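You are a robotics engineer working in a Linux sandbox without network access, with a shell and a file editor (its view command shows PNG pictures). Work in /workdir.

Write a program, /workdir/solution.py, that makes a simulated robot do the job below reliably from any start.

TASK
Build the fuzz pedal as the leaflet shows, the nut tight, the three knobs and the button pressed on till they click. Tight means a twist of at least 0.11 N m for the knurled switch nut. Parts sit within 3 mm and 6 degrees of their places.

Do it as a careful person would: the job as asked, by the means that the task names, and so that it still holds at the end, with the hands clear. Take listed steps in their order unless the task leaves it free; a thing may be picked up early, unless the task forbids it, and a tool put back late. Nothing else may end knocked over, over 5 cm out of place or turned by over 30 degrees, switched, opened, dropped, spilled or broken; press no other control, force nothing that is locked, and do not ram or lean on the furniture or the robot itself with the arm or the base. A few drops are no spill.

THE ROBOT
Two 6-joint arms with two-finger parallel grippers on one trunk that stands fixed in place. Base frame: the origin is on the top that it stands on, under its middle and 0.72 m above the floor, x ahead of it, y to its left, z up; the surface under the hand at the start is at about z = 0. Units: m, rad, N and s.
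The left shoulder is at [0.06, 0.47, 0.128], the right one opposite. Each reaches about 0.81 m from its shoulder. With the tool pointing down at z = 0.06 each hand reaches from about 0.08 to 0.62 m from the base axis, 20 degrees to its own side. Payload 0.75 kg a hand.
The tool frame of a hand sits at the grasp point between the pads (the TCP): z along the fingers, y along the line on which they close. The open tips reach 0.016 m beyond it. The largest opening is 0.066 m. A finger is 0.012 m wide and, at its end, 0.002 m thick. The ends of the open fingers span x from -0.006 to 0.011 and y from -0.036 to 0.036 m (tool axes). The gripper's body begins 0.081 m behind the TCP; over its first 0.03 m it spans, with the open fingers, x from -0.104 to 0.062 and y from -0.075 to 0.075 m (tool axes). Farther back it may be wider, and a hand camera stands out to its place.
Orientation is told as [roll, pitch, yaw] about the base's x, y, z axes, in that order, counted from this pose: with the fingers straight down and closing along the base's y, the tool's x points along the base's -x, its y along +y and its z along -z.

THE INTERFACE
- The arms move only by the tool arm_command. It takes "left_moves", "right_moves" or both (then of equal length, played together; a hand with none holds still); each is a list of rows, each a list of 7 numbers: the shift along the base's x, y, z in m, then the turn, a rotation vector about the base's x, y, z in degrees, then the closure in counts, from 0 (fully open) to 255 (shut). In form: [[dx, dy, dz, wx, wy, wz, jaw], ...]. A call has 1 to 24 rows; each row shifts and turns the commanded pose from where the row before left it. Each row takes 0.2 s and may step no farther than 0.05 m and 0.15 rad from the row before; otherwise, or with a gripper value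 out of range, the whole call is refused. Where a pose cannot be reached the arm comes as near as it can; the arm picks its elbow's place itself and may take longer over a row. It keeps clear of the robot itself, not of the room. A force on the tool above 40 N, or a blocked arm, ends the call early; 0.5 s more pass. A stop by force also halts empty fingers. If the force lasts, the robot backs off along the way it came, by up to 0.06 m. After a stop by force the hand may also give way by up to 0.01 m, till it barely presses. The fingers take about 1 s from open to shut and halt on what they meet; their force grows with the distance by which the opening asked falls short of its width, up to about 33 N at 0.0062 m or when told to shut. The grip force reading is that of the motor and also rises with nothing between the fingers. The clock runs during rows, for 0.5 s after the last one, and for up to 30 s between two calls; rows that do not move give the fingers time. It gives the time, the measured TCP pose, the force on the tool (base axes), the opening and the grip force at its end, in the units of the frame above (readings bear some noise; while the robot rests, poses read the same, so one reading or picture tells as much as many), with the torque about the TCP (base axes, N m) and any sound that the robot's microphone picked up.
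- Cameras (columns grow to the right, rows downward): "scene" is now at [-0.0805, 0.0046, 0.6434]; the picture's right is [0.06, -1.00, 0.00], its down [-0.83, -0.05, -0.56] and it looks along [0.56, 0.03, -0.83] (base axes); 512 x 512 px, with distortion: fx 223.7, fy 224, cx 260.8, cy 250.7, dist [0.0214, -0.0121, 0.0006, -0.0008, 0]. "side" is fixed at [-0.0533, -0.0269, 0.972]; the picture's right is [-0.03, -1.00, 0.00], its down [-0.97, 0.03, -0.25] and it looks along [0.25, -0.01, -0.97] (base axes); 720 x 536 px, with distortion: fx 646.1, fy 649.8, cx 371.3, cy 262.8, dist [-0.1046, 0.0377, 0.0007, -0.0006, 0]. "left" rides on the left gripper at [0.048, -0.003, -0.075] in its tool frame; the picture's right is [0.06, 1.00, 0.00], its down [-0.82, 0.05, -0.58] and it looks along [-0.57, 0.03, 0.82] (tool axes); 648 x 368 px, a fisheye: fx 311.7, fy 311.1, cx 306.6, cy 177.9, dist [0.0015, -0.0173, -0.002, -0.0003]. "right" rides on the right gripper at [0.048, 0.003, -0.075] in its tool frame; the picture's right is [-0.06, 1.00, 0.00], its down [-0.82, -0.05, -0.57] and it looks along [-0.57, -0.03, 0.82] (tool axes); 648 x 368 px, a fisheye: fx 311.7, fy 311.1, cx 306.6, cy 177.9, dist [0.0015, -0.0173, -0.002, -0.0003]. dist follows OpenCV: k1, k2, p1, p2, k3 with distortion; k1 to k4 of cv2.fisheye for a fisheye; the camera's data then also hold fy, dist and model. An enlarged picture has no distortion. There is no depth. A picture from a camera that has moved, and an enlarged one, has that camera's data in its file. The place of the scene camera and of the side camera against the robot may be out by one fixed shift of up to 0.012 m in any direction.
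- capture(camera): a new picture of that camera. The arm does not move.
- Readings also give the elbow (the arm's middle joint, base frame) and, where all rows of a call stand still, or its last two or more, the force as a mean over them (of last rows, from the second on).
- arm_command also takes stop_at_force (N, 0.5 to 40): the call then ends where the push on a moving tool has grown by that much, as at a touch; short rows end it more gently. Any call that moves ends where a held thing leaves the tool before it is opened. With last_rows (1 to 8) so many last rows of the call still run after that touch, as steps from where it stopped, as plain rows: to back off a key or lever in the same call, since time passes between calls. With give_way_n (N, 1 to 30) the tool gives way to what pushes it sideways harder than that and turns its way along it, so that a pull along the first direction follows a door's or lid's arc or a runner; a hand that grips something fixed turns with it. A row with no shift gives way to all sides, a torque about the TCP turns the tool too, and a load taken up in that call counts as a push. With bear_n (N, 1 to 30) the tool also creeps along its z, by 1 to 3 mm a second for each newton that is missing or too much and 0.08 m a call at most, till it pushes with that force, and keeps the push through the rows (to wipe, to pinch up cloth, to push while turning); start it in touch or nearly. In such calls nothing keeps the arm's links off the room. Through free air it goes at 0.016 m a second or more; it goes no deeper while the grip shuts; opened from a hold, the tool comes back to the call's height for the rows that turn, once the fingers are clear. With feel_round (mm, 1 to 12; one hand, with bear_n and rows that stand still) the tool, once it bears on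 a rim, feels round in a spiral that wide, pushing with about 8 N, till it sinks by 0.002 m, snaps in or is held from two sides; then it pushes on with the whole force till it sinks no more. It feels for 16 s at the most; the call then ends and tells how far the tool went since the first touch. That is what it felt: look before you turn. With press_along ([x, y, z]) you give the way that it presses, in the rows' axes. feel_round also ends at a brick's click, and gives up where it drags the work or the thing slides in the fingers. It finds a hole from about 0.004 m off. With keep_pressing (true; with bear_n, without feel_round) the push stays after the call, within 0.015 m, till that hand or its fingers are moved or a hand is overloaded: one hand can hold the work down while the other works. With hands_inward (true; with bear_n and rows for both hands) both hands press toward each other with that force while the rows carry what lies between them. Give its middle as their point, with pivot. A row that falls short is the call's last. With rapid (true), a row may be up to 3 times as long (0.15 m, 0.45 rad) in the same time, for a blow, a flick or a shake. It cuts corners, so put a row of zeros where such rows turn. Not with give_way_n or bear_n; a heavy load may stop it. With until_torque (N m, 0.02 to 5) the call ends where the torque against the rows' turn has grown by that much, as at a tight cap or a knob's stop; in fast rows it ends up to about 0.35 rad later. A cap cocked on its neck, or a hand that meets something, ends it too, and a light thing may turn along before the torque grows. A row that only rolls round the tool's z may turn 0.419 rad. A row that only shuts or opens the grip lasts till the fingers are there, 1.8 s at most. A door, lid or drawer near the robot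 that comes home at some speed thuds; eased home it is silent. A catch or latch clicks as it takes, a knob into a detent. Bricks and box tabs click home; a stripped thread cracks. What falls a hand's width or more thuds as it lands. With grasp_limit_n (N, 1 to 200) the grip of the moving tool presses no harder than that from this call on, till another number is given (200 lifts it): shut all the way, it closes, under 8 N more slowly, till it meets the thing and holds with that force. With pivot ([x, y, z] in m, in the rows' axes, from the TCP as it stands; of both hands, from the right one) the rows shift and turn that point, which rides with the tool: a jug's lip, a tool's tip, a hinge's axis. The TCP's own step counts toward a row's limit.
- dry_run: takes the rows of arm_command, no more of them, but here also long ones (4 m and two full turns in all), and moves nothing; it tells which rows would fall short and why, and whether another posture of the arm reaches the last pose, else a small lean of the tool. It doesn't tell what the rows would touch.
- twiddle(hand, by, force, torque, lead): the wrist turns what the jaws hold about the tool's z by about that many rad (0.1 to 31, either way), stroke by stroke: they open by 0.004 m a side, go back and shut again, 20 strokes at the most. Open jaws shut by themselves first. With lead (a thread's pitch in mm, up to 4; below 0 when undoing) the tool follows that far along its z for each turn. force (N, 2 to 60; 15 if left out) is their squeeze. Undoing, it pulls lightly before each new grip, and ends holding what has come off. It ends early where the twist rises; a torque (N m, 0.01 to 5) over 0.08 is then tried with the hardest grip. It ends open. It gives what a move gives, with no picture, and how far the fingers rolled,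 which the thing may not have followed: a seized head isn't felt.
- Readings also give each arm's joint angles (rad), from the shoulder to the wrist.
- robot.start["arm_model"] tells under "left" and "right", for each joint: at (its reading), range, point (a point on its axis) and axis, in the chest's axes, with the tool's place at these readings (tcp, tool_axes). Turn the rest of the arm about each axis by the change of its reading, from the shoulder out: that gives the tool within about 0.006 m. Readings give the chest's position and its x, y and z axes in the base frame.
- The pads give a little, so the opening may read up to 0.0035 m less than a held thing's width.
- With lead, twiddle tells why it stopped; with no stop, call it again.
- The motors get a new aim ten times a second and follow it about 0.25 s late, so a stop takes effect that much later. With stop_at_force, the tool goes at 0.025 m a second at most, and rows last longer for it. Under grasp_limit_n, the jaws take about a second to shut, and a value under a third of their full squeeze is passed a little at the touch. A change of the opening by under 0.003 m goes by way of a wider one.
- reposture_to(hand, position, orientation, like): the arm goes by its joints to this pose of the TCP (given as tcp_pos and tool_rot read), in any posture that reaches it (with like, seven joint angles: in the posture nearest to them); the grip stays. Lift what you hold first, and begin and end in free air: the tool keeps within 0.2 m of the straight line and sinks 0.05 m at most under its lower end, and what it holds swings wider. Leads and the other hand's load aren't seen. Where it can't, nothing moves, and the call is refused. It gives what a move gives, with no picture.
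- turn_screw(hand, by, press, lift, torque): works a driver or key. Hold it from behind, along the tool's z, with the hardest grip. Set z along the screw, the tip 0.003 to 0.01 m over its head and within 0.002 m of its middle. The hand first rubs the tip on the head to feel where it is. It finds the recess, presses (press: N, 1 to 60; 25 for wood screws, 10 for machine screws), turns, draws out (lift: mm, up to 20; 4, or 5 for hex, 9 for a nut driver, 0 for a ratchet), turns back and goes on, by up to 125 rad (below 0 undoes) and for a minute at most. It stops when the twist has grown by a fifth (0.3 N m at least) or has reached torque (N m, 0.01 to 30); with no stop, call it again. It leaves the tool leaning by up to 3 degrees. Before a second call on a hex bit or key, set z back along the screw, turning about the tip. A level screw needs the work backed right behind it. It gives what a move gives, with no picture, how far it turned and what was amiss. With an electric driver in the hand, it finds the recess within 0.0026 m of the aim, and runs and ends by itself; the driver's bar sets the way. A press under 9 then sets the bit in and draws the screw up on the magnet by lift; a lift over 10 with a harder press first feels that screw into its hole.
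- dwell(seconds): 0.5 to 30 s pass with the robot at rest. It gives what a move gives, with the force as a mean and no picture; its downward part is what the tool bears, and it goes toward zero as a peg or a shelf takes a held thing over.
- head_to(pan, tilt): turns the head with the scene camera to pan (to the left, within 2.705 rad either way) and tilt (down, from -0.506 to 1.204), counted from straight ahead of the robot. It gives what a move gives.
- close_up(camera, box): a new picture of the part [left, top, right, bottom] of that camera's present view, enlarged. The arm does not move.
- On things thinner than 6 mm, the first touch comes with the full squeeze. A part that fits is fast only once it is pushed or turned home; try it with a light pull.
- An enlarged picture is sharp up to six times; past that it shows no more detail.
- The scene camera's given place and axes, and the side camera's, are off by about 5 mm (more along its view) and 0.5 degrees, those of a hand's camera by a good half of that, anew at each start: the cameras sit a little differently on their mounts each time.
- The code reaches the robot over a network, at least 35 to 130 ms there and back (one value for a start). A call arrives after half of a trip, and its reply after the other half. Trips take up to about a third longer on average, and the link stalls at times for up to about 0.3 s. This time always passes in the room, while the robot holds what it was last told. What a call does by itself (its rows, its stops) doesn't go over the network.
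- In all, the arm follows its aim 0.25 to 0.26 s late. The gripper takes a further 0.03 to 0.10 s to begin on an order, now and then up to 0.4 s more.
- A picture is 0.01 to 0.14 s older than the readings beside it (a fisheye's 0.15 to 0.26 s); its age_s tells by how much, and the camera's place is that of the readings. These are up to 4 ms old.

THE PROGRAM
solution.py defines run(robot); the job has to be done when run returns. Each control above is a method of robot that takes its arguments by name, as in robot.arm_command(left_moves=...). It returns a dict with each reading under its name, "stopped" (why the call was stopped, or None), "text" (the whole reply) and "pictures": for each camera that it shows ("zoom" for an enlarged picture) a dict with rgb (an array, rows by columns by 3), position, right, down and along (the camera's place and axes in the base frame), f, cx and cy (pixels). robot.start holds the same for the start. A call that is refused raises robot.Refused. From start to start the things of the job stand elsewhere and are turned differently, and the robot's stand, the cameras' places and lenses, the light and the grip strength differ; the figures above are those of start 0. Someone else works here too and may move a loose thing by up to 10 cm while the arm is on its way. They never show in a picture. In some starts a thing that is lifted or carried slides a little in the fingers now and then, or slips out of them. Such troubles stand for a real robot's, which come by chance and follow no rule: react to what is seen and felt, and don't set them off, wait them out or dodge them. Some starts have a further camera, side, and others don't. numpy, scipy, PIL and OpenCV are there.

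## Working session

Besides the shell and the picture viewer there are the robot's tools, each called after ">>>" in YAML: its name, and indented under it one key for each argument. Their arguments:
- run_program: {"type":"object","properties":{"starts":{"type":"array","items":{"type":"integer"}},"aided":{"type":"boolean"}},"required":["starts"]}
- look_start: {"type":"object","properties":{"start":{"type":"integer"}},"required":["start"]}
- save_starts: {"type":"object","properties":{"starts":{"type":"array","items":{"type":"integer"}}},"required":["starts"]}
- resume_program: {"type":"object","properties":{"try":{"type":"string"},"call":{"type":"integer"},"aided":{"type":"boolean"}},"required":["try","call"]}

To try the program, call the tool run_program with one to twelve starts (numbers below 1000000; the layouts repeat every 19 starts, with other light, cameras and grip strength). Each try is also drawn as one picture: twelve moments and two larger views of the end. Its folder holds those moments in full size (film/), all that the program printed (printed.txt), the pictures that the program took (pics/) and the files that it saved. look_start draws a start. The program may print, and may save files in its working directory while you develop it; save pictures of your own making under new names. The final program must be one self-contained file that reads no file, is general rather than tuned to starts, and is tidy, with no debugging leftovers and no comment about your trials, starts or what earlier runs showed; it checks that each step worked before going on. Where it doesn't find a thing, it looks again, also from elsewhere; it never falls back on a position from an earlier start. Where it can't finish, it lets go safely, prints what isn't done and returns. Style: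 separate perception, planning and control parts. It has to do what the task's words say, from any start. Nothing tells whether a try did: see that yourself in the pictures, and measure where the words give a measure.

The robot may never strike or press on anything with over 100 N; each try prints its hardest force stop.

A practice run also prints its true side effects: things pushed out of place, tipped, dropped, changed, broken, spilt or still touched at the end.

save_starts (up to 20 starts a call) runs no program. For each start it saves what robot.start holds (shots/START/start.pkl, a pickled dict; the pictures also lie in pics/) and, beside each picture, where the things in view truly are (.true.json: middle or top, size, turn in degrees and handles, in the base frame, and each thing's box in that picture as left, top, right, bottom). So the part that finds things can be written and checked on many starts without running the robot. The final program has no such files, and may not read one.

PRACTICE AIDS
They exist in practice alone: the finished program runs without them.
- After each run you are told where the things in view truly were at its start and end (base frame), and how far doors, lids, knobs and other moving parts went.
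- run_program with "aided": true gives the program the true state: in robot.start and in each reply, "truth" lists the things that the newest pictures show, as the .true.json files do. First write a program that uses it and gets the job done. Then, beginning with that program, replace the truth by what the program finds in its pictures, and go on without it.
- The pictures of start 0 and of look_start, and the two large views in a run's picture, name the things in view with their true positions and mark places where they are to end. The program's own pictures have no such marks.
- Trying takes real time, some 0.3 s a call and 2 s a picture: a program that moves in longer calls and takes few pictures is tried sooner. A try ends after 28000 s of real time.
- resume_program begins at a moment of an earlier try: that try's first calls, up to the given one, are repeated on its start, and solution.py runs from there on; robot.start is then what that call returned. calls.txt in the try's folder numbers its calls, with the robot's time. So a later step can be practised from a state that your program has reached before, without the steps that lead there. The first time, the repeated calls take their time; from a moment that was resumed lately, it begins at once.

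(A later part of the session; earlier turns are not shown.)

```bash
cd /workdir; cat src/80_steps.py
```

```text
# ======================================================================================
# Control: the job
# ======================================================================================

class Job:
    """Builds the pedal one small step at a time, each chosen from what is now believed."""

    PITCH = 1.0 * MM        # of the switch's thread
    ROUND_NUT = 34          # mm, the opening with which the fingers come down round the nut

    def __init__(self, robot):
        self.robot, self.belief = robot, Belief()
        self.arms = {hand: Arm(robot, self.belief, hand) for hand in HANDS}
        self.arm = self.arms["left"]        # the arm at work; the other one is parked
        self.survey = None
        self.done, self.failed_grasps = set(), {name: [] for name in PARTS}
        self.survey_due = False             # whether the table is not as it was last seen
        self.tight_signs = 0
        self.bearing = 16                   # N, with which the pedal is held down while the nut is tightened
        fixtures = {"post": (pillar((40, 30, 700)), (0, 0, 0)), "post's foot": (pillar((48, 0, 30)), (0, 0, 0))}
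        for hand, arm in self.arms.items():
            shoulder = arm.chain.points[0] * (1, 1, 0)
            fixtures[hand + " foot"] = pillar((115, 0, 20), (80, 20, 190)), shoulder
            fixtures[hand + " guard"] = pillar((135, 0, 20), (93, 20, 190)), shoulder     # the robot keeps out of this
        for name, (shape, place) in fixtures.items():
            self.belief.shapes[name] = shape
            self.belief.place(name, None, pose(place), spread(0.1 * MM, 0.01 * DEG))

    def remaining(self):
        return [name for name in PARTS if name not in self.done]

    def build(self):
        self.clear_view()
        self.survey = Survey(self.robot, self.belief)
        table = self.survey.table_map()
        self.survey.furnish(table)
        self.survey.update(table)
        self.work()

    def work(self):
        troubled, steps = False, 0
        while self.remaining() and steps < 16:
            name = self.remaining()[0]
            try:
                if troubled:
                    self.recover()
                troubled = False
                self.advance(name)
            except (Trouble, self.robot.Refused) as trouble:
                print(f"{trouble}; trying again")
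                troubled = True
            steps = 0 if name in self.done else steps + 1

    def let_go(self):
        """Set down whatever is still held, and take the hand away."""
        arm = self.arm
        for _ in range(3):
            try:
                self.get_clear()
                if arm.load:
                    self.set_down(arm.load, self.as_it_hangs(arm.load), anyhow=True)
                self.park(arm)
                return
            except (Trouble, self.robot.Refused) as trouble:
                print(trouble)

    def advance(self, name):
        """Do whatever the next part now needs."""
        if self.arm.load:
            self.deliver(self.arm.load)
        elif name not in self.belief.shapes or "base" not in self.belief.shapes:
            self.search(name if "base" in self.belief.shapes else "base")
        elif name == "base":
            self.prepare_base()
        elif self.belief.parent[name] != "base":
            self.pick(name)
        elif name == "nut":
            self.screw_nut()
        elif name in CLICKING:
            self.press_home(name)

    # ---- keeping track of things

    def park(self, arm):
        arm.travel(pose((0.27, (1 if arm.hand == "left" else -1) * 0.44, 0.2), DOWN))

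    def clear_view(self):
        """From the start: draw each hand back, away from what hangs over the table, and park it."""
        for hand, arm in self.arms.items():
            side = 1 if hand == "left" else -1
            _, y, z = arm.tool[:3, 3]
            if side * y < 0.3:
                arm.travel(pose((0.2, y, z), DOWN))
                arm.travel(pose((0.2, side * 0.3, 0.2), DOWN))
            self.park(arm)

    def use(self, hand):
        if self.arm.hand != hand:
            self.park(self.arm)
        self.arm = self.arms[hand]
        return self.arm

    def forget(self, name, why):
        """Give up the believed place of a part; returns the trouble to raise."""
        self.belief.attach(name, None)
        self.belief.shapes.pop(name, None)
        self.done.discard(name)
        return Trouble(f"the {PARTS[name].label} {why}")

    def get_clear(self):
        """Lift the hand off the work, with the part if it still holds one."""
        arm = self.arm
        arm.ease()
        if arm.load and arm.width < arm.held_width - 5:
            print(self.forget(arm.load, "has left the fingers"))
        if not arm.load:
            arm.set_jaws(min(max(arm.opening, arm.width + 8), FULL_OPENING))
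        if arm.tool[2, 3] < 0.12:
            arm.withdraw(0.05 * EZ)

    def recover(self):
        """After any trouble: get the hand clear and survey the table again."""
        self.get_clear()
        if self.survey_due or not self.arm.load:
            self.park(self.arm)
            self.survey.update(self.survey.table_map())
            self.survey_due = False
        if "base" in self.belief.shapes and "shell" not in self.done and self.base_lies_badly():
            self.done.discard("base")

    def search(self, name):
        """Look for a part with each hand's camera in turn."""
        self.survey.mistaken.clear()
        stations = (0.25, 0.45, 30), (0.3, 0.25, 45), (0.2, 0.08, 45), (0.2, 0.15, 135), (0.22, 0.25, 170)
        for hand, (x, y, turn) in itertools.product(sorted(HANDS, key=self.handicaps(1).get), stations):
            arm = self.use(hand)
            arm.travel(ready_pose(hand, x, y, 0.17, turn))
            u, v = arm.camera.centre
            view = arm.camera.close_up([u - 200, 0, u + 200, v + 25])       # the part that the fingers leave free
            self.survey.update(TableMap([view], self.belief.pose(arm.camera.name)), arm.camera.name)
            if name in self.belief.shapes:
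                return
        raise Trouble(f"the {PARTS[name].label} is nowhere to be seen")

    def inspect(self, name):
        """Look at a loose part from close by."""
        camera = self.arm.camera
        if camera.finger_sightings < 2:
            camera.find_fingers()
        if name in self.survey.rough or not camera.look(name):
            if not camera.recognise(name):
                self.survey.mistaken.append((name, self.belief.pose(name)[:3, 3] * (1, 1, 0)))
                raise self.forget(name, "is not where it was seen")
            self.survey.rough.discard(name)

    def watch(self, name):
        """Look at a part that the hand holds, nears or has just let go, which may have shifted; returns whether it was seen."""
        arm = self.arm
        if arm.camera.look(name, (spread(0.5 * MM, 1.5 * DEG), spread(3 * MM, 8 * DEG))):
            return True
        return name == arm.load and arm.camera.find_among(name, swung(arm.tool, self.belief.pose(name)))

    def watch_pedal(self, name):
        """Look at what shows where a part belongs on the pedal, which may have been pushed."""
        belief, camera = self.belief, self.arm.camera
        covered = belief.parent.get("shell") == "base"
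        for loose in ("shell", "board") if covered else ():
            belief.loosen(loose, sliding(0.2))
        outside = "shell" if covered else "board" if name == "shell" else "base"
        seen = camera.look(outside, (sliding(1), sliding(6), spread(4 * MM, 4 * DEG)), "base")
        if covered and not seen:
            seen = camera.find_among("shell", turned_about_switch(belief.pose("shell")), "base")
        if outside != "base":
            inside = camera.look("board" if name in SHAFTS else "switch", [sliding(0.2 if seen else 2)], "base")
            seen = seen or (inside and not covered)
        return seen

    def find_pedal(self, name):
        if not self.watch_pedal(name):
            self.belief.shapes.pop("base")
            self.survey_due = True
            raise Trouble("the pedal is not where it was seen")

    def lies_flat(self, name, under=None, height=0.0):
        information = np.diag(np.array([0, 0, 1 / (0.4 * MM), 1 / (0.2 * DEG), 1 / (0.2 * DEG), 0]) ** 2)
        self.belief.observe(name, under, shifted(levelled(self.belief.pose(name, under)), height * EZ), information)

    # ---- taking and setting down

    def base_lies_badly(self):
        belief = self.belief
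        cost = place_cost(belief, Room(belief, ["base", *belief.riders("base")]), "base", belief.pose("base"))[0]
        return tilt_of(belief.pose("base")) > 7 * DEG or (cost > 2 and cost > free_places(belief, "base", 1)[0].cost + 2.5)

    def prepare_base(self):
        """Leave the base where it is if both hands can work on it there, else take it up."""
        belief = self.belief
        if self.base_lies_badly():
            self.pick("base")
            return
        for hand in sorted(HANDS, key=self.handicaps(1).get):
            cost, _, tool = choose_stance(belief, lookouts(apply(belief.pose("base"), (0, 0, 0.04))), FULL_OPENING, {hand: 0})
            if cost < 10:
                self.use(hand).travel(tool)
                self.inspect("base")
                if tilt_of(belief.pose("base")) > 7 * DEG:
                    return
                self.lies_flat("base")
        belief.shapes["switch"] = switch_shape(Shape(0.8))
        belief.place("switch", "base", pose(), spread(0.05 * MM, 0.05 * DEG))
        self.done.add("base")

    def seat(self, name):
        """Where a part belongs."""
        if name in SHAFTS:
            return self.belief.pose("board") @ inverse(seat_of("board")) @ seat_of(name)
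        return self.belief.pose("base") @ seat_of(name)

    def goals(self, name):
        """Where a part may be set down: its seat if its turn has come, or else a place on the mat for a new grip."""
        if name == "base":
            return free_places(self.belief, name, 12)
        part, tilt = PARTS[name], tilt_of(self.belief.pose(name))
        goals = []
        if name == self.remaining()[0] and "base" in self.belief.shapes and tilt < 40 * DEG:
            any_turn = part.round or (name in SHAFTS and name in self.survey.rough)
            seat = shifted(self.seat(name), (name in RINGS) * part.stops[-1][0] * MM * EZ)
            goals += [Goal(frame, 0, True) for frame in spun(seat, range(0, 360, 15) if any_turn else (0,))]
        for place in free_places(self.belief, name, 2):
            turned = spun(place.frame, range(0, 360, 180 if name in LARGE else 45))
            goals += [Goal(frame, 7 + place.cost) for frame in turned]
            if tilt > 110 * DEG:
                goals += [Goal(frame @ resting(name, roll), 12 + place.cost) for frame in turned for roll in (90, -90)]
        return goals

    def handicaps(self, other_hand_cost):
        return {hand: other_hand_cost * (hand != self.arm.hand) for hand in HANDS}

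    def plan_grasp(self, name, other_hand_cost):
        return choose_grasp(self.belief, name, self.goals(name), self.handicaps(other_hand_cost), self.failed_grasps[name])

    def pick(self, name):
        belief = self.belief
        grasp = self.plan_grasp(name, 0.2)
        for _ in range(2):
            if grasp is None:
                middle = apply(belief.pose(name), belief.shapes[name].middle())
                _, hand, *tools = choose_stance(belief, lookouts(middle), FULL_OPENING, self.handicaps(0.2))
            else:
                hand, tools = grasp.hand, [backed(belief.pose(name) @ grasp.tool, back) for back in (0.075, 0.06, 0.045)]
            self.use(hand).opening = FULL_OPENING if grasp is None else grasp.opening
            with self.trying(name, grasp):
                self.arm.travel(*tools)
            self.inspect(name)
            if name not in ("base", *CLICKING) and name == self.remaining()[0] and self.take_as_placed(name):
                return
            grasp = self.plan_grasp(name, 2.0)
            if grasp is None:
                raise self.forget(name, "cannot be taken as it seems to lie")
            if grasp.hand == hand:
                break
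        with self.trying(name, grasp):
            self.take(name, grasp)

    @contextlib.contextmanager
    def trying(self, name, grasp):
        """Remember a grasp as one to avoid if trouble comes of it."""
        try:
            yield
        except Trouble:
            self.failed_grasps[name] += [grasp] if grasp else []
            raise

    def take(self, name, grasp):
        arm, belief = self.use(grasp.hand), self.belief
        arm.opening = grasp.opening
        clear = apply(inverse(grasp.tool), belief.shapes[name].corners())[:, 2].min() * -1 + 0.024
        arm.travel(backed(belief.pose(name) @ grasp.tool, clear + 0.01))
        self.inspect(name)
        arm.settle(backed(belief.pose(name) @ grasp.tool, clear), 1.2 * MM, 4 * MM, 1.5 * DEG)
        arm.glide(backed(belief.pose(name) @ grasp.tool, 0.002))
        self.watch(name)
        arm.settle(belief.pose(name) @ grasp.tool, 1.0 * MM, 1.3 * MM, 1.2 * DEG, tries=5)
        arm.set_jaws(0)
        if abs(arm.width - grasp.width + 1) > 3.5:
            arm.opening = grasp.opening
            raise self.forget(name, "is not well between the fingers")
        arm.held_width = arm.width
        belief.attach(name, arm.hand)
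        belief.loosen(name, spread(1.0 * MM, 3 * DEG))
        arm.withdraw(0.04 * EZ)

    def deliver(self, name):
        """Take the carried part to its seat or, where this grip does not allow that, to a free place."""
        arm, belief = self.arm, self.belief
        if arm.width < arm.held_width - 5:
            raise Trouble(f"the {PARTS[name].label} is slipping")
        goals = self.goals(name) if self.watch(name) else []
        goal = choose_goal(Room(belief), belief.true_chain(arm.hand), belief.pose(arm.hand, name), round(arm.width), goals, {})[1]
        if goal is None:
            self.set_down(name, self.as_it_hangs(name))
        elif goal.is_seat:
            self.insert(name, yaw_of(inverse(self.seat(name)) @ goal.frame))
        else:
            self.set_down(name, goal.frame)

    def as_it_hangs(self, name):
        """The pose in which the carried part, or a fingertip, meets the mat at a free place under an upright hand."""
        tool = pose(free_places(self.belief, name, 1)[0].frame[:3, 3], ready_pose(self.arm.hand)[:3, :3])
        lowest = apply(tool, self.arm.balls()[:, :3])[:, 2].min()
        return shifted(tool, -lowest * EZ) @ self.belief.pose(name, self.arm.hand)

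    def holding_at(self, frame, height):
        """The tool pose that holds the carried part this high over a pose."""
        return shifted(frame, height * EZ) @ inverse(self.belief.pose(self.arm.load, self.arm.hand))

    def height_over(self, frame):
        return self.belief.pose(self.arm.load)[2, 3] - frame[2, 3]

    def lower(self, frame, lowest):
        """Bring the carried part down in short steps, to this height or a click; returns False if it is held up."""
        arm, clicks, stalls = self.arm, self.arm.clicks, 0
        for _ in range(16):
            height = self.height_over(frame)
            if height < lowest + 1 * MM or arm.clicks > clicks:
                return True
            if stalls > 1:
                break
            arm.glide(self.holding_at(frame, max(height - 3.5 * MM, lowest - 0.5 * MM)))
            stalls += (height - self.height_over(frame) < 2 * MM) * int(max(arm.push, 0) / arm.TOUCH)
        return False

    def release(self, name, parent):
        arm = self.arm
        arm.ease()
        arm.set_jaws(min(arm.width + 7, FULL_OPENING))
        self.belief.attach(name, parent)
        arm.withdraw(-0.045 * arm.tool[:3, 2])

    def set_down(self, name, frame, anyhow=False):
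        self.arm.travel(self.holding_at(frame, 0.035))
        self.watch(name)
        self.arm.glide(self.holding_at(frame, 0.01))
        self.lower(frame, -0.015)
        if self.height_over(frame) > 8 * MM and not anyhow:
            self.survey_due = True
            raise Trouble(f"something lies where the {PARTS[name].label} was to go")
        self.release(name, None)
        self.belief.loosen(name, spread(2 * MM, 5 * DEG))
        self.belief.shapes[name] = plain_shape(name)
        self.survey.rough.add(name)
        self.inspect(name)

    # ---- fitting

    def insert(self, name, turn):
        """Line the carried part up over its seat, turned so about its axis, and lower it home."""
        arm, part = self.arm, PARTS[name]

        def seat():
            return self.seat(name) @ pose(rotation=rot(turn * EZ))

        first = part.stops[0][0] * MM
        hover = self.holding_at(seat(), max(first + 0.016, 0.07 - part.seat[2] * MM))
        if name == "shell":     # from straight above it would hide the pedal from the camera
            aside = 0.075 * hover[:3, 1] * np.sign(hover[:2, 1] @ (arm.chain.points[0] - hover[:3, 3])[:2])
            arm.travel(*(shifted(hover, side * aside + rise * EZ) for rise in (0, 0.025) for side in (1, -1)))
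        else:
            arm.travel(hover)
        self.find_pedal(name)
        self.watch(name)
        if name == "shell":
            arm.travel(self.holding_at(seat(), 0.066))
        clicks, self.tight_signs = arm.clicks, 0
        for _ in range(4):
            arm.glide(self.holding_at(seat(), first + 0.002))
            if all(self.line_up(name, seat, *stop) for stop in np.array(part.stops) * MM) and self.bring_home(name, seat):
                self.release(name, "base")
                self.check_seat(name, arm.clicks > clicks)
                return
            arm.withdraw((first + 0.014 - self.height_over(seat())) * EZ)
            self.check_hold(name, seat)
        raise Trouble(f"the {part.label} does not go on")

    def check_hold(self, name, seat):
        self.watch_pedal(name)
        if not self.watch(name) or lean_cost(self.holding_at(seat(), 0)) > 4:
            raise Trouble(f"the {PARTS[name].label} has shifted in the fingers")

    def line_up(self, name, seat, height, tolerance):
        """Hold the carried part this high over its seat, as both are seen from there; returns False if it is held up."""
        if not self.lower(seat(), height + 1 * MM):
            return False
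        for _ in range(1 if tolerance > 0.5 * MM else 4):
            self.check_hold(name, seat)
            if self.arm.settle(self.holding_at(seat(), height), tolerance, 2 * MM, 1.2 * DEG, tries=6):
                break
        return True

    def bring_home(self, name, seat):
        """Lower the lined-up part, feeling round where it is held up; returns whether it may be let go."""
        arm, clicks = self.arm, self.arm.clicks
        if name in RINGS:
            return True
        if not self.lower(seat(), 4 * MM) and name in ("shell", *CLICKING):
            arm.bear(8, feel_round=3)
        if arm.clicks == clicks:
            if not self.watch(name) or tilt_of(self.belief.pose(name, "base")) > 5 * DEG:
                return False        # it has caught on something and tips in the fingers
            self.lower(seat(), -8 * MM)
        if name in ("battery", "shell") and self.watch(name) and self.height_over(seat()) > 2 * MM:
            arm.bear(8, feel_round=2)       # it stands on one of the base's ribs
        if arm.clicks == clicks and name in CLICKING and self.height_over(seat()) < 5 * MM:
            arm.bear(12)
        return arm.clicks > clicks or (self.watch(name) and self.height_over(seat()) < 2.5 * MM)

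    def misfit(self, name):
        """How far a part is beside its seat, above it, and turned from it."""
        between = inverse(self.seat(name)) @ self.belief.pose(name)
        angle = tilt_of(between) if PARTS[name].round else np.linalg.norm(rotvec(between[:3, :3]))
        return np.hypot(*between[:2, 3]), between[2, 3], angle

    def take_as_placed(self, name):
        """Count a part to the pedal if it sits as it should, short of screwing or pressing it home."""
        aside, above, angle = self.misfit(name)
        allowed = {"nut": 7.5, **dict.fromkeys(CLICKING, 5)}.get(name, 1.8) * MM
        sits = aside < 2.6 * MM and -3 * MM < above < allowed and angle < (8 if PARTS[name].round else 5) * DEG
        self.belief.attach(name, "base" if sits else None)
        if sits and name not in ("nut", *CLICKING):
            self.lies_flat(name, "base", PARTS[name].seat[2] * MM)
            self.done.add(name)
        return sits

    def check_seat(self, name, clicked):
        """See whether a part that was let go sits as it should; if not, it counts as loose again."""
        belief = self.belief
        self.watch_pedal(name)
        if name in RINGS:
            sink = belief.pose(name)[2, 3] - self.seat(name)[2, 3] - (0.0055 if name == "nut" else 0)
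            belief.restate(name, inverse(belief.pose(name)) @ shifted(belief.pose(name), -sink * EZ))
            belief.loosen(name, spread(np.array([1, 1, 4]) * MM, 4 * DEG))
        seen = self.watch(name) or (name in RINGS and self.arm.camera.find_among(name, cocked(belief.pose("base"))))
        if clicked and name in CLICKING and self.misfit(name)[1] < 2.5 * MM:
            self.done.add(name)
        elif not seen:
            raise self.forget(name, "is not to be seen on the pedal")
        elif not self.take_as_placed(name):
            print(f"the {PARTS[name].label} does not sit right; taking it up again")

    def upright_tool(self, name, height):
        """The hand that best stands upright on a part's axis with its pads at this height over the seat, and its pose."""
        tools = spun(shifted(self.seat(name), height * EZ) @ pose(rotation=DOWN), range(0, 360, 30))
        return choose_stance(self.belief, [tool @ pose(-PADS) for tool in tools], self.ROUND_NUT * (name == "nut"),
                             self.handicaps(0.5), [name, "base", "switch"])[1:]

    def press_home(self, name):
        """Press on a knob or the button with the shut fingertips till it clicks."""
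        hand, tool = self.upright_tool(name, PARTS[name].shape.bounds()[1][2] + 0.005)
        arm = self.use(hand)
        arm.opening = 2
        arm.travel(backed(tool, 0.025))
        self.find_pedal(name)
        hand, tool = self.upright_tool(name, PARTS[name].shape.bounds()[1][2] + 0.005)
        arm.settle(backed(tool, 0.005))
        clicks = arm.clicks
        for force in (8, 15, 25):
            if arm.clicks == clicks:
                arm.send([], still=12, bear_n=force)
        arm.opening = 40
        arm.withdraw(0.035 * EZ)
        self.find_pedal(name)
        if arm.clicks > clicks or (self.watch(name) and self.misfit(name)[1] < 1.2 * MM):
            self.done.add(name)
        else:
            self.belief.attach(name, None)

    # ---- the nut

    def nut_stance(self, height):
        """The tool pose, at the present turn of the hand, this far over a grip on the nut."""
        place = np.r_[self.seat("nut")[:2, 3], self.belief.pose("nut")[2, 3] + 0.018 + height]
        return pose(place, rot(yaw_of(self.arm.tool @ pose(rotation=DOWN)) * EZ) @ DOWN)

    def take_nut(self):
        """From above the nut, wind the wrist back and grip it; returns how high it stands over its seat."""
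        arm, belief = self.arm, self.belief
        arm.wind_back()
        self.find_pedal("nut")
        belief.loosen("nut", spread(np.array([0, 0, 1]) * MM, 0))
        if not self.watch("nut"):
            raise Trouble("the nut is not to be seen")
        if self.misfit("nut")[1] < 6.5 * MM:    # it is round the bush
            centred = seat_of("nut") @ pose(rotation=rot(yaw_of(belief.local["nut"]) * EZ))
            belief.observe("nut", "base", centred, np.diag(np.array([1, 1, 0, 0, 0, 0]) / (0.2 * MM) ** 2))
        arm.settle(self.nut_stance(0.01), 2 * MM, 8 * MM, 2 * DEG)
        arm.glide(self.nut_stance(0.001))
        self.watch("nut")
        arm.settle(self.nut_stance(0), 0.8 * MM, 1.0 * MM, 1.0 * DEG, tries=6)
        arm.set_jaws(0)
        if not self.grips_nut():
            raise Trouble("the nut is not well between the fingers")
        return self.misfit("nut")[1]

    def grips_nut(self):
        return abs(self.arm.width - PARTS["nut"].grips[0].width + 1.5) < 2.5

    def leave_nut(self):
        """Open the fingers and lift them over the nut."""
        arm = self.arm
        arm.ease()
        arm.set_jaws(self.ROUND_NUT)
        arm.glide(shifted(arm.tool, 0.014 * EZ))

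    def screw_nut(self):
        """Run the nut down its thread and tighten it.

        Rubbing can pass for the twist of a tight nut, and the gap under it is too fine to go by
        alone, so the strokes go on till three signs have come together: a nut that holds fast,
        a gap that is shut, or more turns given than the gap had room for.
        """
        hand, tool = self.upright_tool("nut", 0.016)
        arm, expected, given = self.use(hand), np.inf, 0.0
        arm.opening = self.ROUND_NUT
        arm.travel(backed(tool, 0.025))
        for _ in range(18):
            gap = self.take_nut()
            way = min(gap, expected)
            if way > 1.0 * MM:
                arm.roll(min(5.4, 2 * np.pi * (way - 0.3 * MM) / self.PITCH), bear_n=3)
            else:
                fast, angle = self.tighten()
                given += self.PITCH * angle / (2 * np.pi)
                self.tight_signs += int(fast) + int(gap < -0.2 * MM or given > 2 * MM + max(gap, 0))
            expected = gap - 0.6 * self.PITCH
            self.leave_nut()
            if self.tight_signs >= 3:
                self.done.add("nut")
                arm.withdraw(0.03 * EZ)
                self.find_pedal("nut")
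                return
        raise Trouble("the nut does not run down")

    def tighten(self):
        """One stroke in short steps, bearing down so that the pedal stays put.

        Returns whether the nut held fast, and the angle of the stroke. Where it holds fast, the
        twist rises till the pedal turns along or the pads roll off the nut.
        """
        arm, step = self.arm, 0.3
        bearing = {"bear_n": self.bearing, "keep_pressing": True, "press_along": arm.square_push().tolist()}
        arm.send([], still=8, **bearing)
        twists, fast = [0.0], False
        while not fast and len(twists) < 15:
            before = arm.tool
            stopped = arm.roll(step, 0.06, **bearing)
            twists.append(arm.torque[2])
            walked = len(twists) > 2 and np.hypot(*(arm.tool - before)[:2, 3]) > 2 * MM
            if stopped or walked or not self.grips_nut():
                fast = max(twists[-2:]) > 0.23
                break
            lasting = np.mean(twists[-2:])
            fast = lasting > 0.3
            if not fast and lasting > 0.18 and arm.camera.turn_of("shell") > 8 * DEG:
                fast, self.bearing = lasting > 0.23, min(self.bearing + 4, 28)
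                break
        if self.grips_nut():
            arm.send([], still=3, bear_n=2, press_along=bearing["press_along"])
        return fast, step * (len(twists) - 1)


def run(robot):
    job = Job(robot)
    try:
        job.build()
    except (Trouble, robot.Refused) as trouble:
        print(trouble)
    finally:
        job.let_go()
    left_over = [PARTS[name].label for name in job.remaining()]
    print("not done: " + ", ".join(left_over) if left_over else "the pedal is built")
```

```bash
cd /workdir; cat src/70_arm.py src/45_eyes.py
```

```text
# ======================================================================================
# Control: one arm
# ======================================================================================

class Trouble(Exception):
    """A step did not go as planned."""


class Friction:
    """Learns how far each joint rests off its aim: by a sag, and by a drag against its last turn."""

    USUAL = np.array([2.5, 11, 6, 2.8, 3.2, 2.5]) * 1e-3

    def __init__(self, sag):
        self.sag, self.drag = sag, self.USUAL.copy()
        self.doubt = np.array([np.diag([0.01, 0.25 * drag]) ** 2 for drag in self.USUAL])

    def unsettle(self):
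        self.doubt[:, 0, 0] += (0.5 * self.USUAL) ** 2

    def learn(self, leads, turned, sense):
        """Take in a move: the aims' leads over the joints at its end, their turns, and the way each was last driven."""
        far = np.abs(turned).max()
        self.doubt += np.array([np.diag([1e-6 + (0.015 * far) ** 2, (0.02 * drag) ** 2]) for drag in self.USUAL])
        if far < 0.06:
            sense = np.sign(turned) * (np.abs(turned) > 1e-3)
        stuck = np.sign(leads - self.sag) * (np.abs(leads - self.sag) > self.drag)
        for joint, side in enumerate(np.where(sense == 0, stuck, sense)):
            if side:
                reach = self.doubt[joint] @ (1, side)
                gain = reach / (reach @ (1, side) + 2.5e-3 ** 2)
                change = gain * (leads[joint] - self.sag[joint] - side * self.drag[joint])
                self.sag[joint] += change[0]
                self.drag[joint] = np.clip(self.drag[joint] + change[1], 0.5 * self.USUAL[joint], 2.5 * self.USUAL[joint])
                self.doubt[joint] -= np.outer(gain, reach)


class Arm:
    """Moves one hand to poses of the belief, allowing for the friction in its joints."""

    SMALLEST = np.array([0.5, 1.5, 1.2, 1.2, 1.5, 1.2]) * 1e-3      # lesser turns of a joint are left out
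    TOUCH = 2.5                                                     # N
    GIVE = 0.5 * MM                                                 # of the arm, for each newton on the hand

    def __init__(self, robot, belief, hand):
        self.robot, self.belief, self.hand = robot, belief, hand
        self.chain = Chain(robot.start, hand)
        belief.add_arm(hand, self.chain, self.read_angles(robot.start))
        self.camera = HandCamera(robot, belief, hand)
        self.aim = self.first_aim()
        self.friction = Friction(self.aim - self.angles)
        self.opening, self.held_width, self.clicks = FULL_OPENING, 0.0, 0
        self.free_strains = [2.0] * 3       # what the shoulder's torque has read on ways down through free air
        self.note(robot.start)

    @property
    def angles(self):
        return self.belief.angles[self.hand]

    @property
    def tool(self):
        return self.belief.pose(self.hand)

    @property
    def load(self):
        return next((name for name in PARTS if self.belief.parent.get(name) == self.hand), None)

    def first_aim(self):
        """What the joints are told at the start: the hand sags from a pose that points straight down."""
        tool, slopes = self.chain.jacobian(self.angles)
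        told = pose(tool[:3, 3] + 9 * MM * EZ, DOWN if np.abs(tool[:3, :3] - DOWN).max() < 0.05 else tool[:3, :3])
        weights = np.array([1, 1, 1, 10, 10, 10])       # a stretched arm cannot have both, and the turn matters more
        slopes, error = weights[:, None] * slopes, weights * offset(tool, told)
        return self.angles + np.linalg.solve(slopes.T @ slopes + 0.05 ** 2 * np.eye(6), slopes.T @ error)

    def square_push(self):
        """The way to drive the hand so that the soft joints push straight down rather than outward."""
        tool, points, axes = self.chain.links(self.angles)
        swings = np.cross(axes, tool[:3, 3] - points)[:3]
        return unit(-swings[:, 2] * (1, 2, 1) @ swings)       # the shoulder gives twice as much as the elbow

    def crept(self, force, way):
        """What the joints are told after the robot has let the hand creep this way till it bears with this force."""
        tool, slopes = self.chain.jacobian(self.aim)
        rising = tool[2, :3] @ slopes[:3]
        lead = rising @ (self.aim - self.angles - self.friction.sag)
        depth = lead + np.abs(rising) @ self.friction.drag + (force + 5) * self.GIVE
        return self.aim - depth / way[2] * np.linalg.solve(slopes, np.r_[way @ tool[:3, :3], 0, 0, 0])

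    def read_angles(self, reply):
        rough = np.array(reply[self.hand + "_joint angles"])[self.chain.used]
        fine = self.chain.solve(read_pose(reply, self.hand), rough)
        return fine if fine is not None and np.abs(fine - rough).max() < 0.02 else rough

    def note(self, reply):
        self.reply, self.width = reply, reply[self.hand + "_gripper_width"] / MM
        self.force, self.torque = np.array(reply[self.hand + "_force"]), np.array(reply[self.hand + "_torque"])
        self.clicks += any(sound in reply.get("text", "").partition("heard:")[2] for sound in ("snap", "click"))
        self.belief.shapes[self.hand] = finger_shape(FULL_OPENING if self.width > 65.3 else round(self.width, 1))
        self.belief.arm_moved(self.hand, self.read_angles(reply))

    def strain(self):
        """The torque with which the shoulder bears down, friction included, and its lever."""
        tool, points, axes = self.chain.links(self.angles)
        swing = np.cross(axes[1], tool[:3, 3] - points[1])
        return np.sign(swing[2]) * (swing @ self.force + axes[1] @ self.torque), max(abs(swing[2]), 0.1)

    @property
    def push(self):
        """The force with which the hand presses down on something."""
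        torque, lever = self.strain()
        return (torque - np.percentile(self.free_strains, 85)) / lever

    def send(self, aims, still=0, sense=np.zeros(6), **options):
        """One call through these aims for the joints; returns why it was stopped, if it was."""
        jaw = float(np.clip(255 * (1 - self.opening / FULL_OPENING), 0, 255))
        frames, before = [self.chain.forward(angles) for angles in (self.aim, *aims)], self.angles
        rows = [[*(b[:3, 3] - a[:3, 3]).tolist(), *(rotvec(b[:3, :3] @ a[:3, :3].T) / DEG).tolist(), jaw]
                for a, b in zip(frames, frames[1:])] + [[0.0] * 6 + [jaw]] * still
        self.note(self.robot.arm_command(**{self.hand + "_moves": rows}, **options))
        self.aim = aims[-1] if len(aims) else self.aim
        stopped = self.reply["stopped"] or ("out of reach" if "out of reach" in self.reply["text"] else None)
        if stopped or "bear_n" in options:
            self.aim = self.angles.copy() if stopped else self.crept(options["bear_n"], options.get("press_along", -EZ))
            self.friction.unsettle()
        elif len(aims):
            if sense[1] > 0 and frames[0][2, 3] - frames[-1][2, 3] > 0.012 and (self.angles - before)[1] > 0.01:
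                self.free_strains.append(self.strain()[0])
            if self.push < self.TOUCH or np.abs(self.angles - before).max() > 0.1:
                self.friction.learn(self.aim - self.angles, self.angles - before, sense)
        return stopped

    def follow(self, postures, speed=0.18):
        """Go through the postures, starting and stopping gently."""
        path = np.array([self.angles, *postures])
        frames = [self.chain.forward(angles) for angles in path]
        steps = np.array([offset(a, b) for a, b in zip(frames, frames[1:])])
        rows = np.maximum(np.linalg.norm(steps[:, :3], axis=1) / (0.2 * speed), np.linalg.norm(steps[:, 3:], axis=1) / 0.125)
        along = np.r_[0, np.cumsum(rows + 1e-9)]
        calls, before, sense = int(np.ceil(along[-1] / 19)), self.angles, np.zeros(6)
        for call in range(calls):
            count = int(np.ceil(along[-1] / calls)) + 2 * (along[-1] > 0.5)
            pace = np.minimum(1, np.minimum(np.arange(1, count + 1), np.arange(count, 0, -1)) / 3 + 0.2)
            aims = []
            for mark in (call + np.cumsum(pace) / pace.sum()) * along[-1] / calls:
                angles = np.array([np.interp(mark, along, joint) for joint in path.T])
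                turning = np.abs(angles - before) > self.SMALLEST
                sense, before = np.where(turning, np.sign(angles - before), sense), np.where(turning, angles, before)
                aims.append(angles + self.friction.sag + sense * self.friction.drag)
            stopped = self.send(aims, 2 * (call == calls - 1), sense)
            if stopped:
                raise Trouble(f"the {self.hand} hand was {stopped}")

    def balls(self):
        balls = hand_balls(round(self.width))
        if self.load is None:
            return balls
        return np.vstack([balls, load_balls(self.belief.shapes[self.load], self.belief.pose(self.load, self.hand))])

    def travel(self, *targets):
        """Go through free air to a tool pose; of several, to the first that has room round it."""
        chain, room, balls = self.belief.true_chain(self.hand), Room(self.belief), self.balls()
        ends = [end for end in map(chain.posture, targets) if end is not None]
        for end in sorted(ends, key=lambda end: -min(room.arm_gap(chain, end, balls), 0.012)):
            postures = route(room, chain, self.angles, end, balls)
            if postures is not None:
                self.follow(postures)
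                return
        raise Trouble(f"the {self.hand} hand has no free way")

    def glide(self, target, speed=0.06):
        """Go straight to a tool pose nearby."""
        chain = self.belief.true_chain(self.hand)
        end = chain.solve(target, self.angles)
        postures = None if end is None else chain.line(self.angles, end)
        if postures is None:
            raise Trouble(f"the {self.hand} hand cannot reach")
        self.follow(postures, speed)

    def withdraw(self, shift):
        """Go straight back from the work by this shift, or by as much of it as leaves the hand's body clear."""
        chain, room = self.belief.true_chain(self.hand), Room(self.belief)
        least = min(room.arm_gap(chain, self.angles, HAND_BALLS), 3 * MM) - 1 * MM
        for share in (1, 0.75, 0.5, 0.25):
            end = chain.solve(shifted(self.tool, share * shift), self.angles)
            if end is not None and room.arm_gap(chain, end, HAND_BALLS) > least:
                self.glide(shifted(self.tool, share * shift), 0.08)
                return

    def ease(self):
        """Stop pressing, without moving."""
        self.send([self.angles + self.friction.sag], still=1)

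    def bear(self, force, **options):
        """Press straight down with this force."""
        self.send([], still=10, bear_n=force, press_along=[0, 0, -1], **options)

    def miss(self, target):
        """The shift of the pads and the turn, both in base axes, that would bring the tool to the target."""
        tool = self.tool
        return np.r_[apply(target, PADS) - apply(tool, PADS), rotvec(target[:3, :3] @ tool[:3, :3].T)]

    def settle(self, target, across=0.8 * MM, height=2.0 * MM, angle=1.2 * DEG, tries=8):
        """Correct the tool's pose till it is this near the target; returns whether it already was.

        The demand eases with each try. The shoulder has by far the most friction, so it is not
        turned back where the other joints can do the work.
        """
        allowed = np.array([across, across, height, angle, angle, angle])
        for attempt in range(tries):
            error = self.miss(target) / allowed
            if max(np.hypot(*error[:2]), abs(error[2]), np.linalg.norm(error[3:])) < 1 + 0.06 * attempt:
                return attempt == 0
            tool, points, axes = self.belief.true_chain(self.hand).links(self.angles)
            slopes = np.c_[np.cross(axes, apply(tool, PADS) - points), axes].T / allowed[:, None]
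            step = np.linalg.lstsq(slopes, error, rcond=None)[0]
            others = np.linalg.lstsq(slopes * (1, 0, 1, 1, 1, 1), error, rcond=None)[0]
            if step[1] < 0 and np.linalg.norm(slopes @ others - error) < 0.8:
                step = others
            self.follow([self.angles + step], 0.06)
        return False

    def roll(self, angle, step=0.4, **options):
        """Turn the last joint alone; a positive angle is clockwise for one who looks along the fingers."""
        sense = np.sign(self.chain.jacobian(self.angles)[1][5, 5])
        count = int(np.ceil(abs(angle) / step))
        turns = sense * angle * np.arange(1, count + 1) / count
        return self.send([self.aim + (0, 0, 0, 0, 0, turn) for turn in turns], **options)

    def wind_back(self):
        """Turn the last joint anticlockwise till it is near its stop."""
        sense = np.sign(self.chain.jacobian(self.angles)[1][5, 5])
        if abs(sense * self.angles[5] + 2.75) > 0.1:
            self.roll(-2.75 - sense * self.angles[5])

    def set_jaws(self, opening, **options):
        self.opening = opening
        self.send([], still=1, **options)


# ======================================================================================
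# Perception: looking with a hand's camera
# ======================================================================================

class HandCamera:
    """Takes enlarged pictures from one hand and works what they show into the belief."""

    def __init__(self, robot, belief, hand):
        picture = robot.start["pictures"][hand]
        self.robot, self.belief, self.hand, self.name = robot, belief, hand, hand + " camera"
        self.f, self.centre = picture["f"], np.array([picture["cx"], picture["cy"]])
        self.size = np.array(picture["rgb"].shape[1::-1])
        self.mount = inverse(read_pose(robot.start, hand)) @ camera_frame(picture)
        self.finger_sightings = 0
        belief.place(self.name, hand, self.mount, spread(3.5 * MM, 0.35 * DEG))

    def pixels(self, points):
        """Where points of the camera frame lie in the whole fisheye picture."""
        aside = np.linalg.norm(points[:, :2], axis=1, keepdims=True)
        return self.centre + self.f * np.arctan2(aside, points[:, 2:]) * unit(points[:, :2])

    def snap(self, name):
        """A picture of as much of the thing as can be in sight, wherever it may be."""
        seen = self.belief.pose(name, self.name)
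        points = self.belief.shapes[name].edges(inverse(seen)[:3, 3])[0]
        for shape, frame, margin in self.blockers(name):
            back = inverse(frame)
            open_view = ~shape.hides(apply(back @ seen, points), back[:3, 3], margin - 1.5 * MM)
            points = points[open_view] if open_view.sum() > 10 else points
        doubt = np.sqrt(np.linalg.eigvalsh(self.belief.doubt(name, self.name)[:3, :3])[-1])
        return self.picture(apply(seen, points), 3 * doubt)

    def picture(self, points, slack):
        """An enlarged picture of points of the camera frame, with this much room round them."""
        spots, slack = self.pixels(points), 8 + self.f * slack / np.linalg.norm(points.mean(0))
        limits = np.maximum(self.centre - 210, 0), np.minimum(self.centre + 210, self.size - 1)
        low, high = np.clip(spots.min(0) - slack, *limits), np.clip(spots.max(0) + slack, *limits)
        half = np.maximum((high - low) / 2, 55)
        middle = np.clip((low + high) / 2, half, self.size - half - 1)
        return self.close_up([*(middle - half), *(middle + half)])

    def close_up(self, box):
        view = View(self.robot.close_up(camera=self.hand, box=[int(edge) for edge in box])["pictures"]["zoom"])
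        chain = self.belief.chains[self.hand]
        angles = chain.solve(view.frame @ inverse(self.mount), self.belief.angles[self.hand])
        if angles is not None:
            self.belief.arm_moved(self.hand, angles)
        return view

    def blockers(self, name):
        """What may stand between the camera and the thing."""
        found = []
        place = self.belief.pose(name)[:3, 3]
        for other, shape in self.belief.shapes.items():
            if other != name and (other in PARTS or other == self.hand) and (name, other) != ("switch", "base"):
                if np.linalg.norm(self.belief.pose(other)[:3, 3] - place) < 0.2:
                    touching = {self.belief.parent[other], other} & {self.belief.parent[name], name} - {None}
                    margin = 0.8 * MM if other == self.hand else -0.2 * MM if touching else 1.0 * MM
                    found.append((shape, self.belief.pose(other, self.name), margin))
        return found

    def fit(self, view, name, change=pose()):
        """The thing's best fit in the view, sought round where it is believed to be, or round a changed pose."""
        slopes = carried_over(change)
        covariance = 1.5 * slopes @ self.belief.doubt(name, self.name) @ slopes.T + spread(0.2 * MM, 0.3 * DEG)
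        prior = self.belief.pose(name, self.name) @ change
        return locate(view, self.belief.shapes[name], [prior], covariance, self.blockers(name))

    def take_in(self, name, fit):
        """Work a fit into the belief, allowing for the model's own errors."""
        sight = fit.seen[:3, :3].T @ fit.seen[:3, 3]
        floor = spread(0.06 * MM, 0.15 * DEG)
        floor[:3, :3] += np.outer(sight, sight) * 0.003 ** 2
        information = fit.information @ np.linalg.inv(np.eye(6) + floor @ fit.information)
        self.belief.observe(name, self.name, fit.seen, information)

    def surprise(self, name, fit):
        """The squared distance, in standard deviations, of a fit from what was believed."""
        error = offset(self.belief.pose(name, self.name), fit.seen)
        doubt = self.belief.doubt(name, self.name) + spread(0.25 * MM, 0.3 * DEG)
        return error @ np.linalg.solve(np.eye(6) + fit.information @ doubt, fit.information @ error)

    def in_sight(self, name):
        """Whether enough of a thing's edges should show for a fit."""
        seen = self.belief.pose(name, self.name)
        points, _, weights = self.belief.shapes[name].edges(inverse(seen)[:3, 3])
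        open_view = ~self.belief.shapes[name].hides(points, inverse(seen)[:3, 3], -0.12 * MM)
        for shape, frame, margin in self.blockers(name):
            open_view &= ~shape.hides(apply(inverse(frame) @ seen, points), inverse(frame)[:3, 3], margin)
        return weights[open_view].sum() > 18

    def look(self, name, slacks=(spread(0, 0),), loose=None):
        """Measure a thing; returns whether it was seen.

        The thing, or the frame `loose` that it rides on, may have moved since the last look:
        `slacks` are covariances of such a move, tried in turn.
        """
        for slack in slacks if self.in_sight(name) else ():
            self.belief.loosen(loose or name, slack)
            fit = self.fit(self.snap(name), name)
            if fit.score > 0.5 and fit.support > 12 and self.surprise(name, fit) < 40:
                self.take_in(name, fit)
                return True
            self.belief.loosen(loose or name, -slack)
        return False

    def turn_of(self, name):
        """By how much a thing has turned about the upright since the last look; the belief stays as it is."""
        slack = spread(4 * MM, np.array([2, 2, 8]) * DEG)
        self.belief.loosen(name, slack)
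        fit = self.fit(self.snap(name), name)
        self.belief.loosen(name, -slack)
        return abs(yaw_of(inverse(self.belief.pose(name, self.name)) @ fit.seen)) if fit.score > 0.5 else np.inf

    def find_among(self, name, candidates, loose=None):
        """Find a thing that has moved far, near one of these poses; the frame `loose`, if given, has slid with it."""
        belief, shape = self.belief, self.belief.shapes[name]
        candidates = [inverse(belief.pose(self.name)) @ frame for frame in candidates]
        view = self.picture(np.vstack([apply(seen, shape.corners()) for seen in candidates]), 0.004)
        fit = best_of(view, shape, candidates, 0.008, spread(2 * MM, 5 * DEG), self.blockers(name))
        if fit.score < 0.6:
            return False
        between = belief.pose(name, loose or name)
        move = between @ inverse(belief.pose(name, self.name)) @ fit.seen @ inverse(between)
        belief.restate(loose or name, levelled(move) if loose else move)
        return self.look(name, [sliding(3) if loose else spread(1.5 * MM, 4 * DEG)], loose)

    def find_fingers(self):
        """Learn how the camera sits on the hand from the open fingers in its picture."""
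        fit = self.fit(self.close_up([*(self.centre - 160), *(self.centre + 160)]), self.hand)
        if fit.score > 0.7:
            self.belief.observe(self.hand, self.name, fit.seen, fit.information)
            self.finger_sightings += 1

    def any_way_round(self, view, name):
        """The best fit of a part near its believed place, whichever side it lies on and however it is turned."""
        shape, frame = self.belief.shapes[name], self.belief.pose(name)
        under = pose((*apply(frame, shape.middle())[:2], apply(frame, shape.corners())[:, 2].min().clip(0)))
        back, fits = inverse(self.belief.pose(self.name)), []
        reach = 0.008 + 2 * np.sqrt(np.trace(self.belief.doubt(name, self.name)[:3, :3]) / 3)
        for roll in (0,) if name == "base" else (0, 90, 180, -90):
            turns = (0,) if name in SMALL and roll % 180 == 0 else range(0, 360, 12)
            candidates = [back @ turned @ resting(name, roll) for turned in spun(under, turns)]
            fits.append(best_of(view, shape, candidates, reach, spread(4 * MM, 7 * DEG), self.blockers(name), 2 if roll else 5))
        return max(fits, key=lambda fit: fit.merit)

    def colour_of(self, view, name, seen):
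        """The knob or button whose hue a fitted part has, against that of the whole picture."""
        shape = self.belief.shapes[name]
        points = shape.middle() + 0.92 * (shape.samples[None, :, :3] - shape.middle())
        hues = tones(np.log(colours_at(view, seen, points) + 10))[0] - np.median(tones(np.log(view.rgb[::8, ::8] + 10.0)), (0, 1))
        errors = np.array([np.linalg.norm((hues - COLOURS[other][0])[:, :2], axis=1) for other in CLICKING])
        votes = np.bincount(errors.argmin(0), minlength=len(CLICKING))
        return CLICKING[np.argmax(votes * [0.25 if other in PALE else 1 for other in CLICKING])]     # glare pales any colour

    def recognise(self, name):
        """A first look at a part: whether it is there, and which way round it lies."""
        belief, view = self.belief, self.snap(name)
        changes = spun(pose(), (0, 180) if name in LARGE else (0,))
        fit = max((self.fit(view, name, change) for change in changes), key=lambda fit: fit.score)
        if fit.score < 0.72:
            belief.loosen(name, sliding(6))
            wider = self.snap(name)
            other = self.any_way_round(wider, name)
            if other.score > 0.6 and other.merit > fit.merit + 5:
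                fit, view = other, wider
        if fit.score < 0.5 or (name in CLICKING and self.colour_of(view, name, fit.seen) != name):
            return False
        self.turn_over(name, (inverse(belief.pose(name, self.name)) @ fit.seen)[:3, :3])
        belief.loosen(name, spread(2 * MM, np.array([0, 0, 5] if name == "base" else [5, 5, 5]) * DEG))
        self.take_in(name, fit)
        if name in RINGS and tilt_of(belief.pose(name)) > 90 * DEG:     # both its faces are alike
            self.turn_over(name, rot(np.pi * EX))
        if name in SHAFTS and tilt_of(belief.pose(name)) < 45 * DEG:
            self.find_pointer(view, name, fit.seen)
        return True

    def turn_over(self, name, turn):
        middle = self.belief.shapes[name].middle()
        self.belief.restate(name, pose(middle - turn @ middle, turn))

    def find_pointer(self, view, name, seen):
        """Give an upright knob its turn; where its top shows no pointer, it stands on its head."""
        turn, clarity = pointer_turn(view, seen)
        if clarity > 0.15:
            self.belief.restate(name, pose(rotation=rot(turn * EZ)))
            self.belief.shapes[name] = PARTS[name].shape
        else:
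            self.turn_over(name, rot(np.pi * EX))
```

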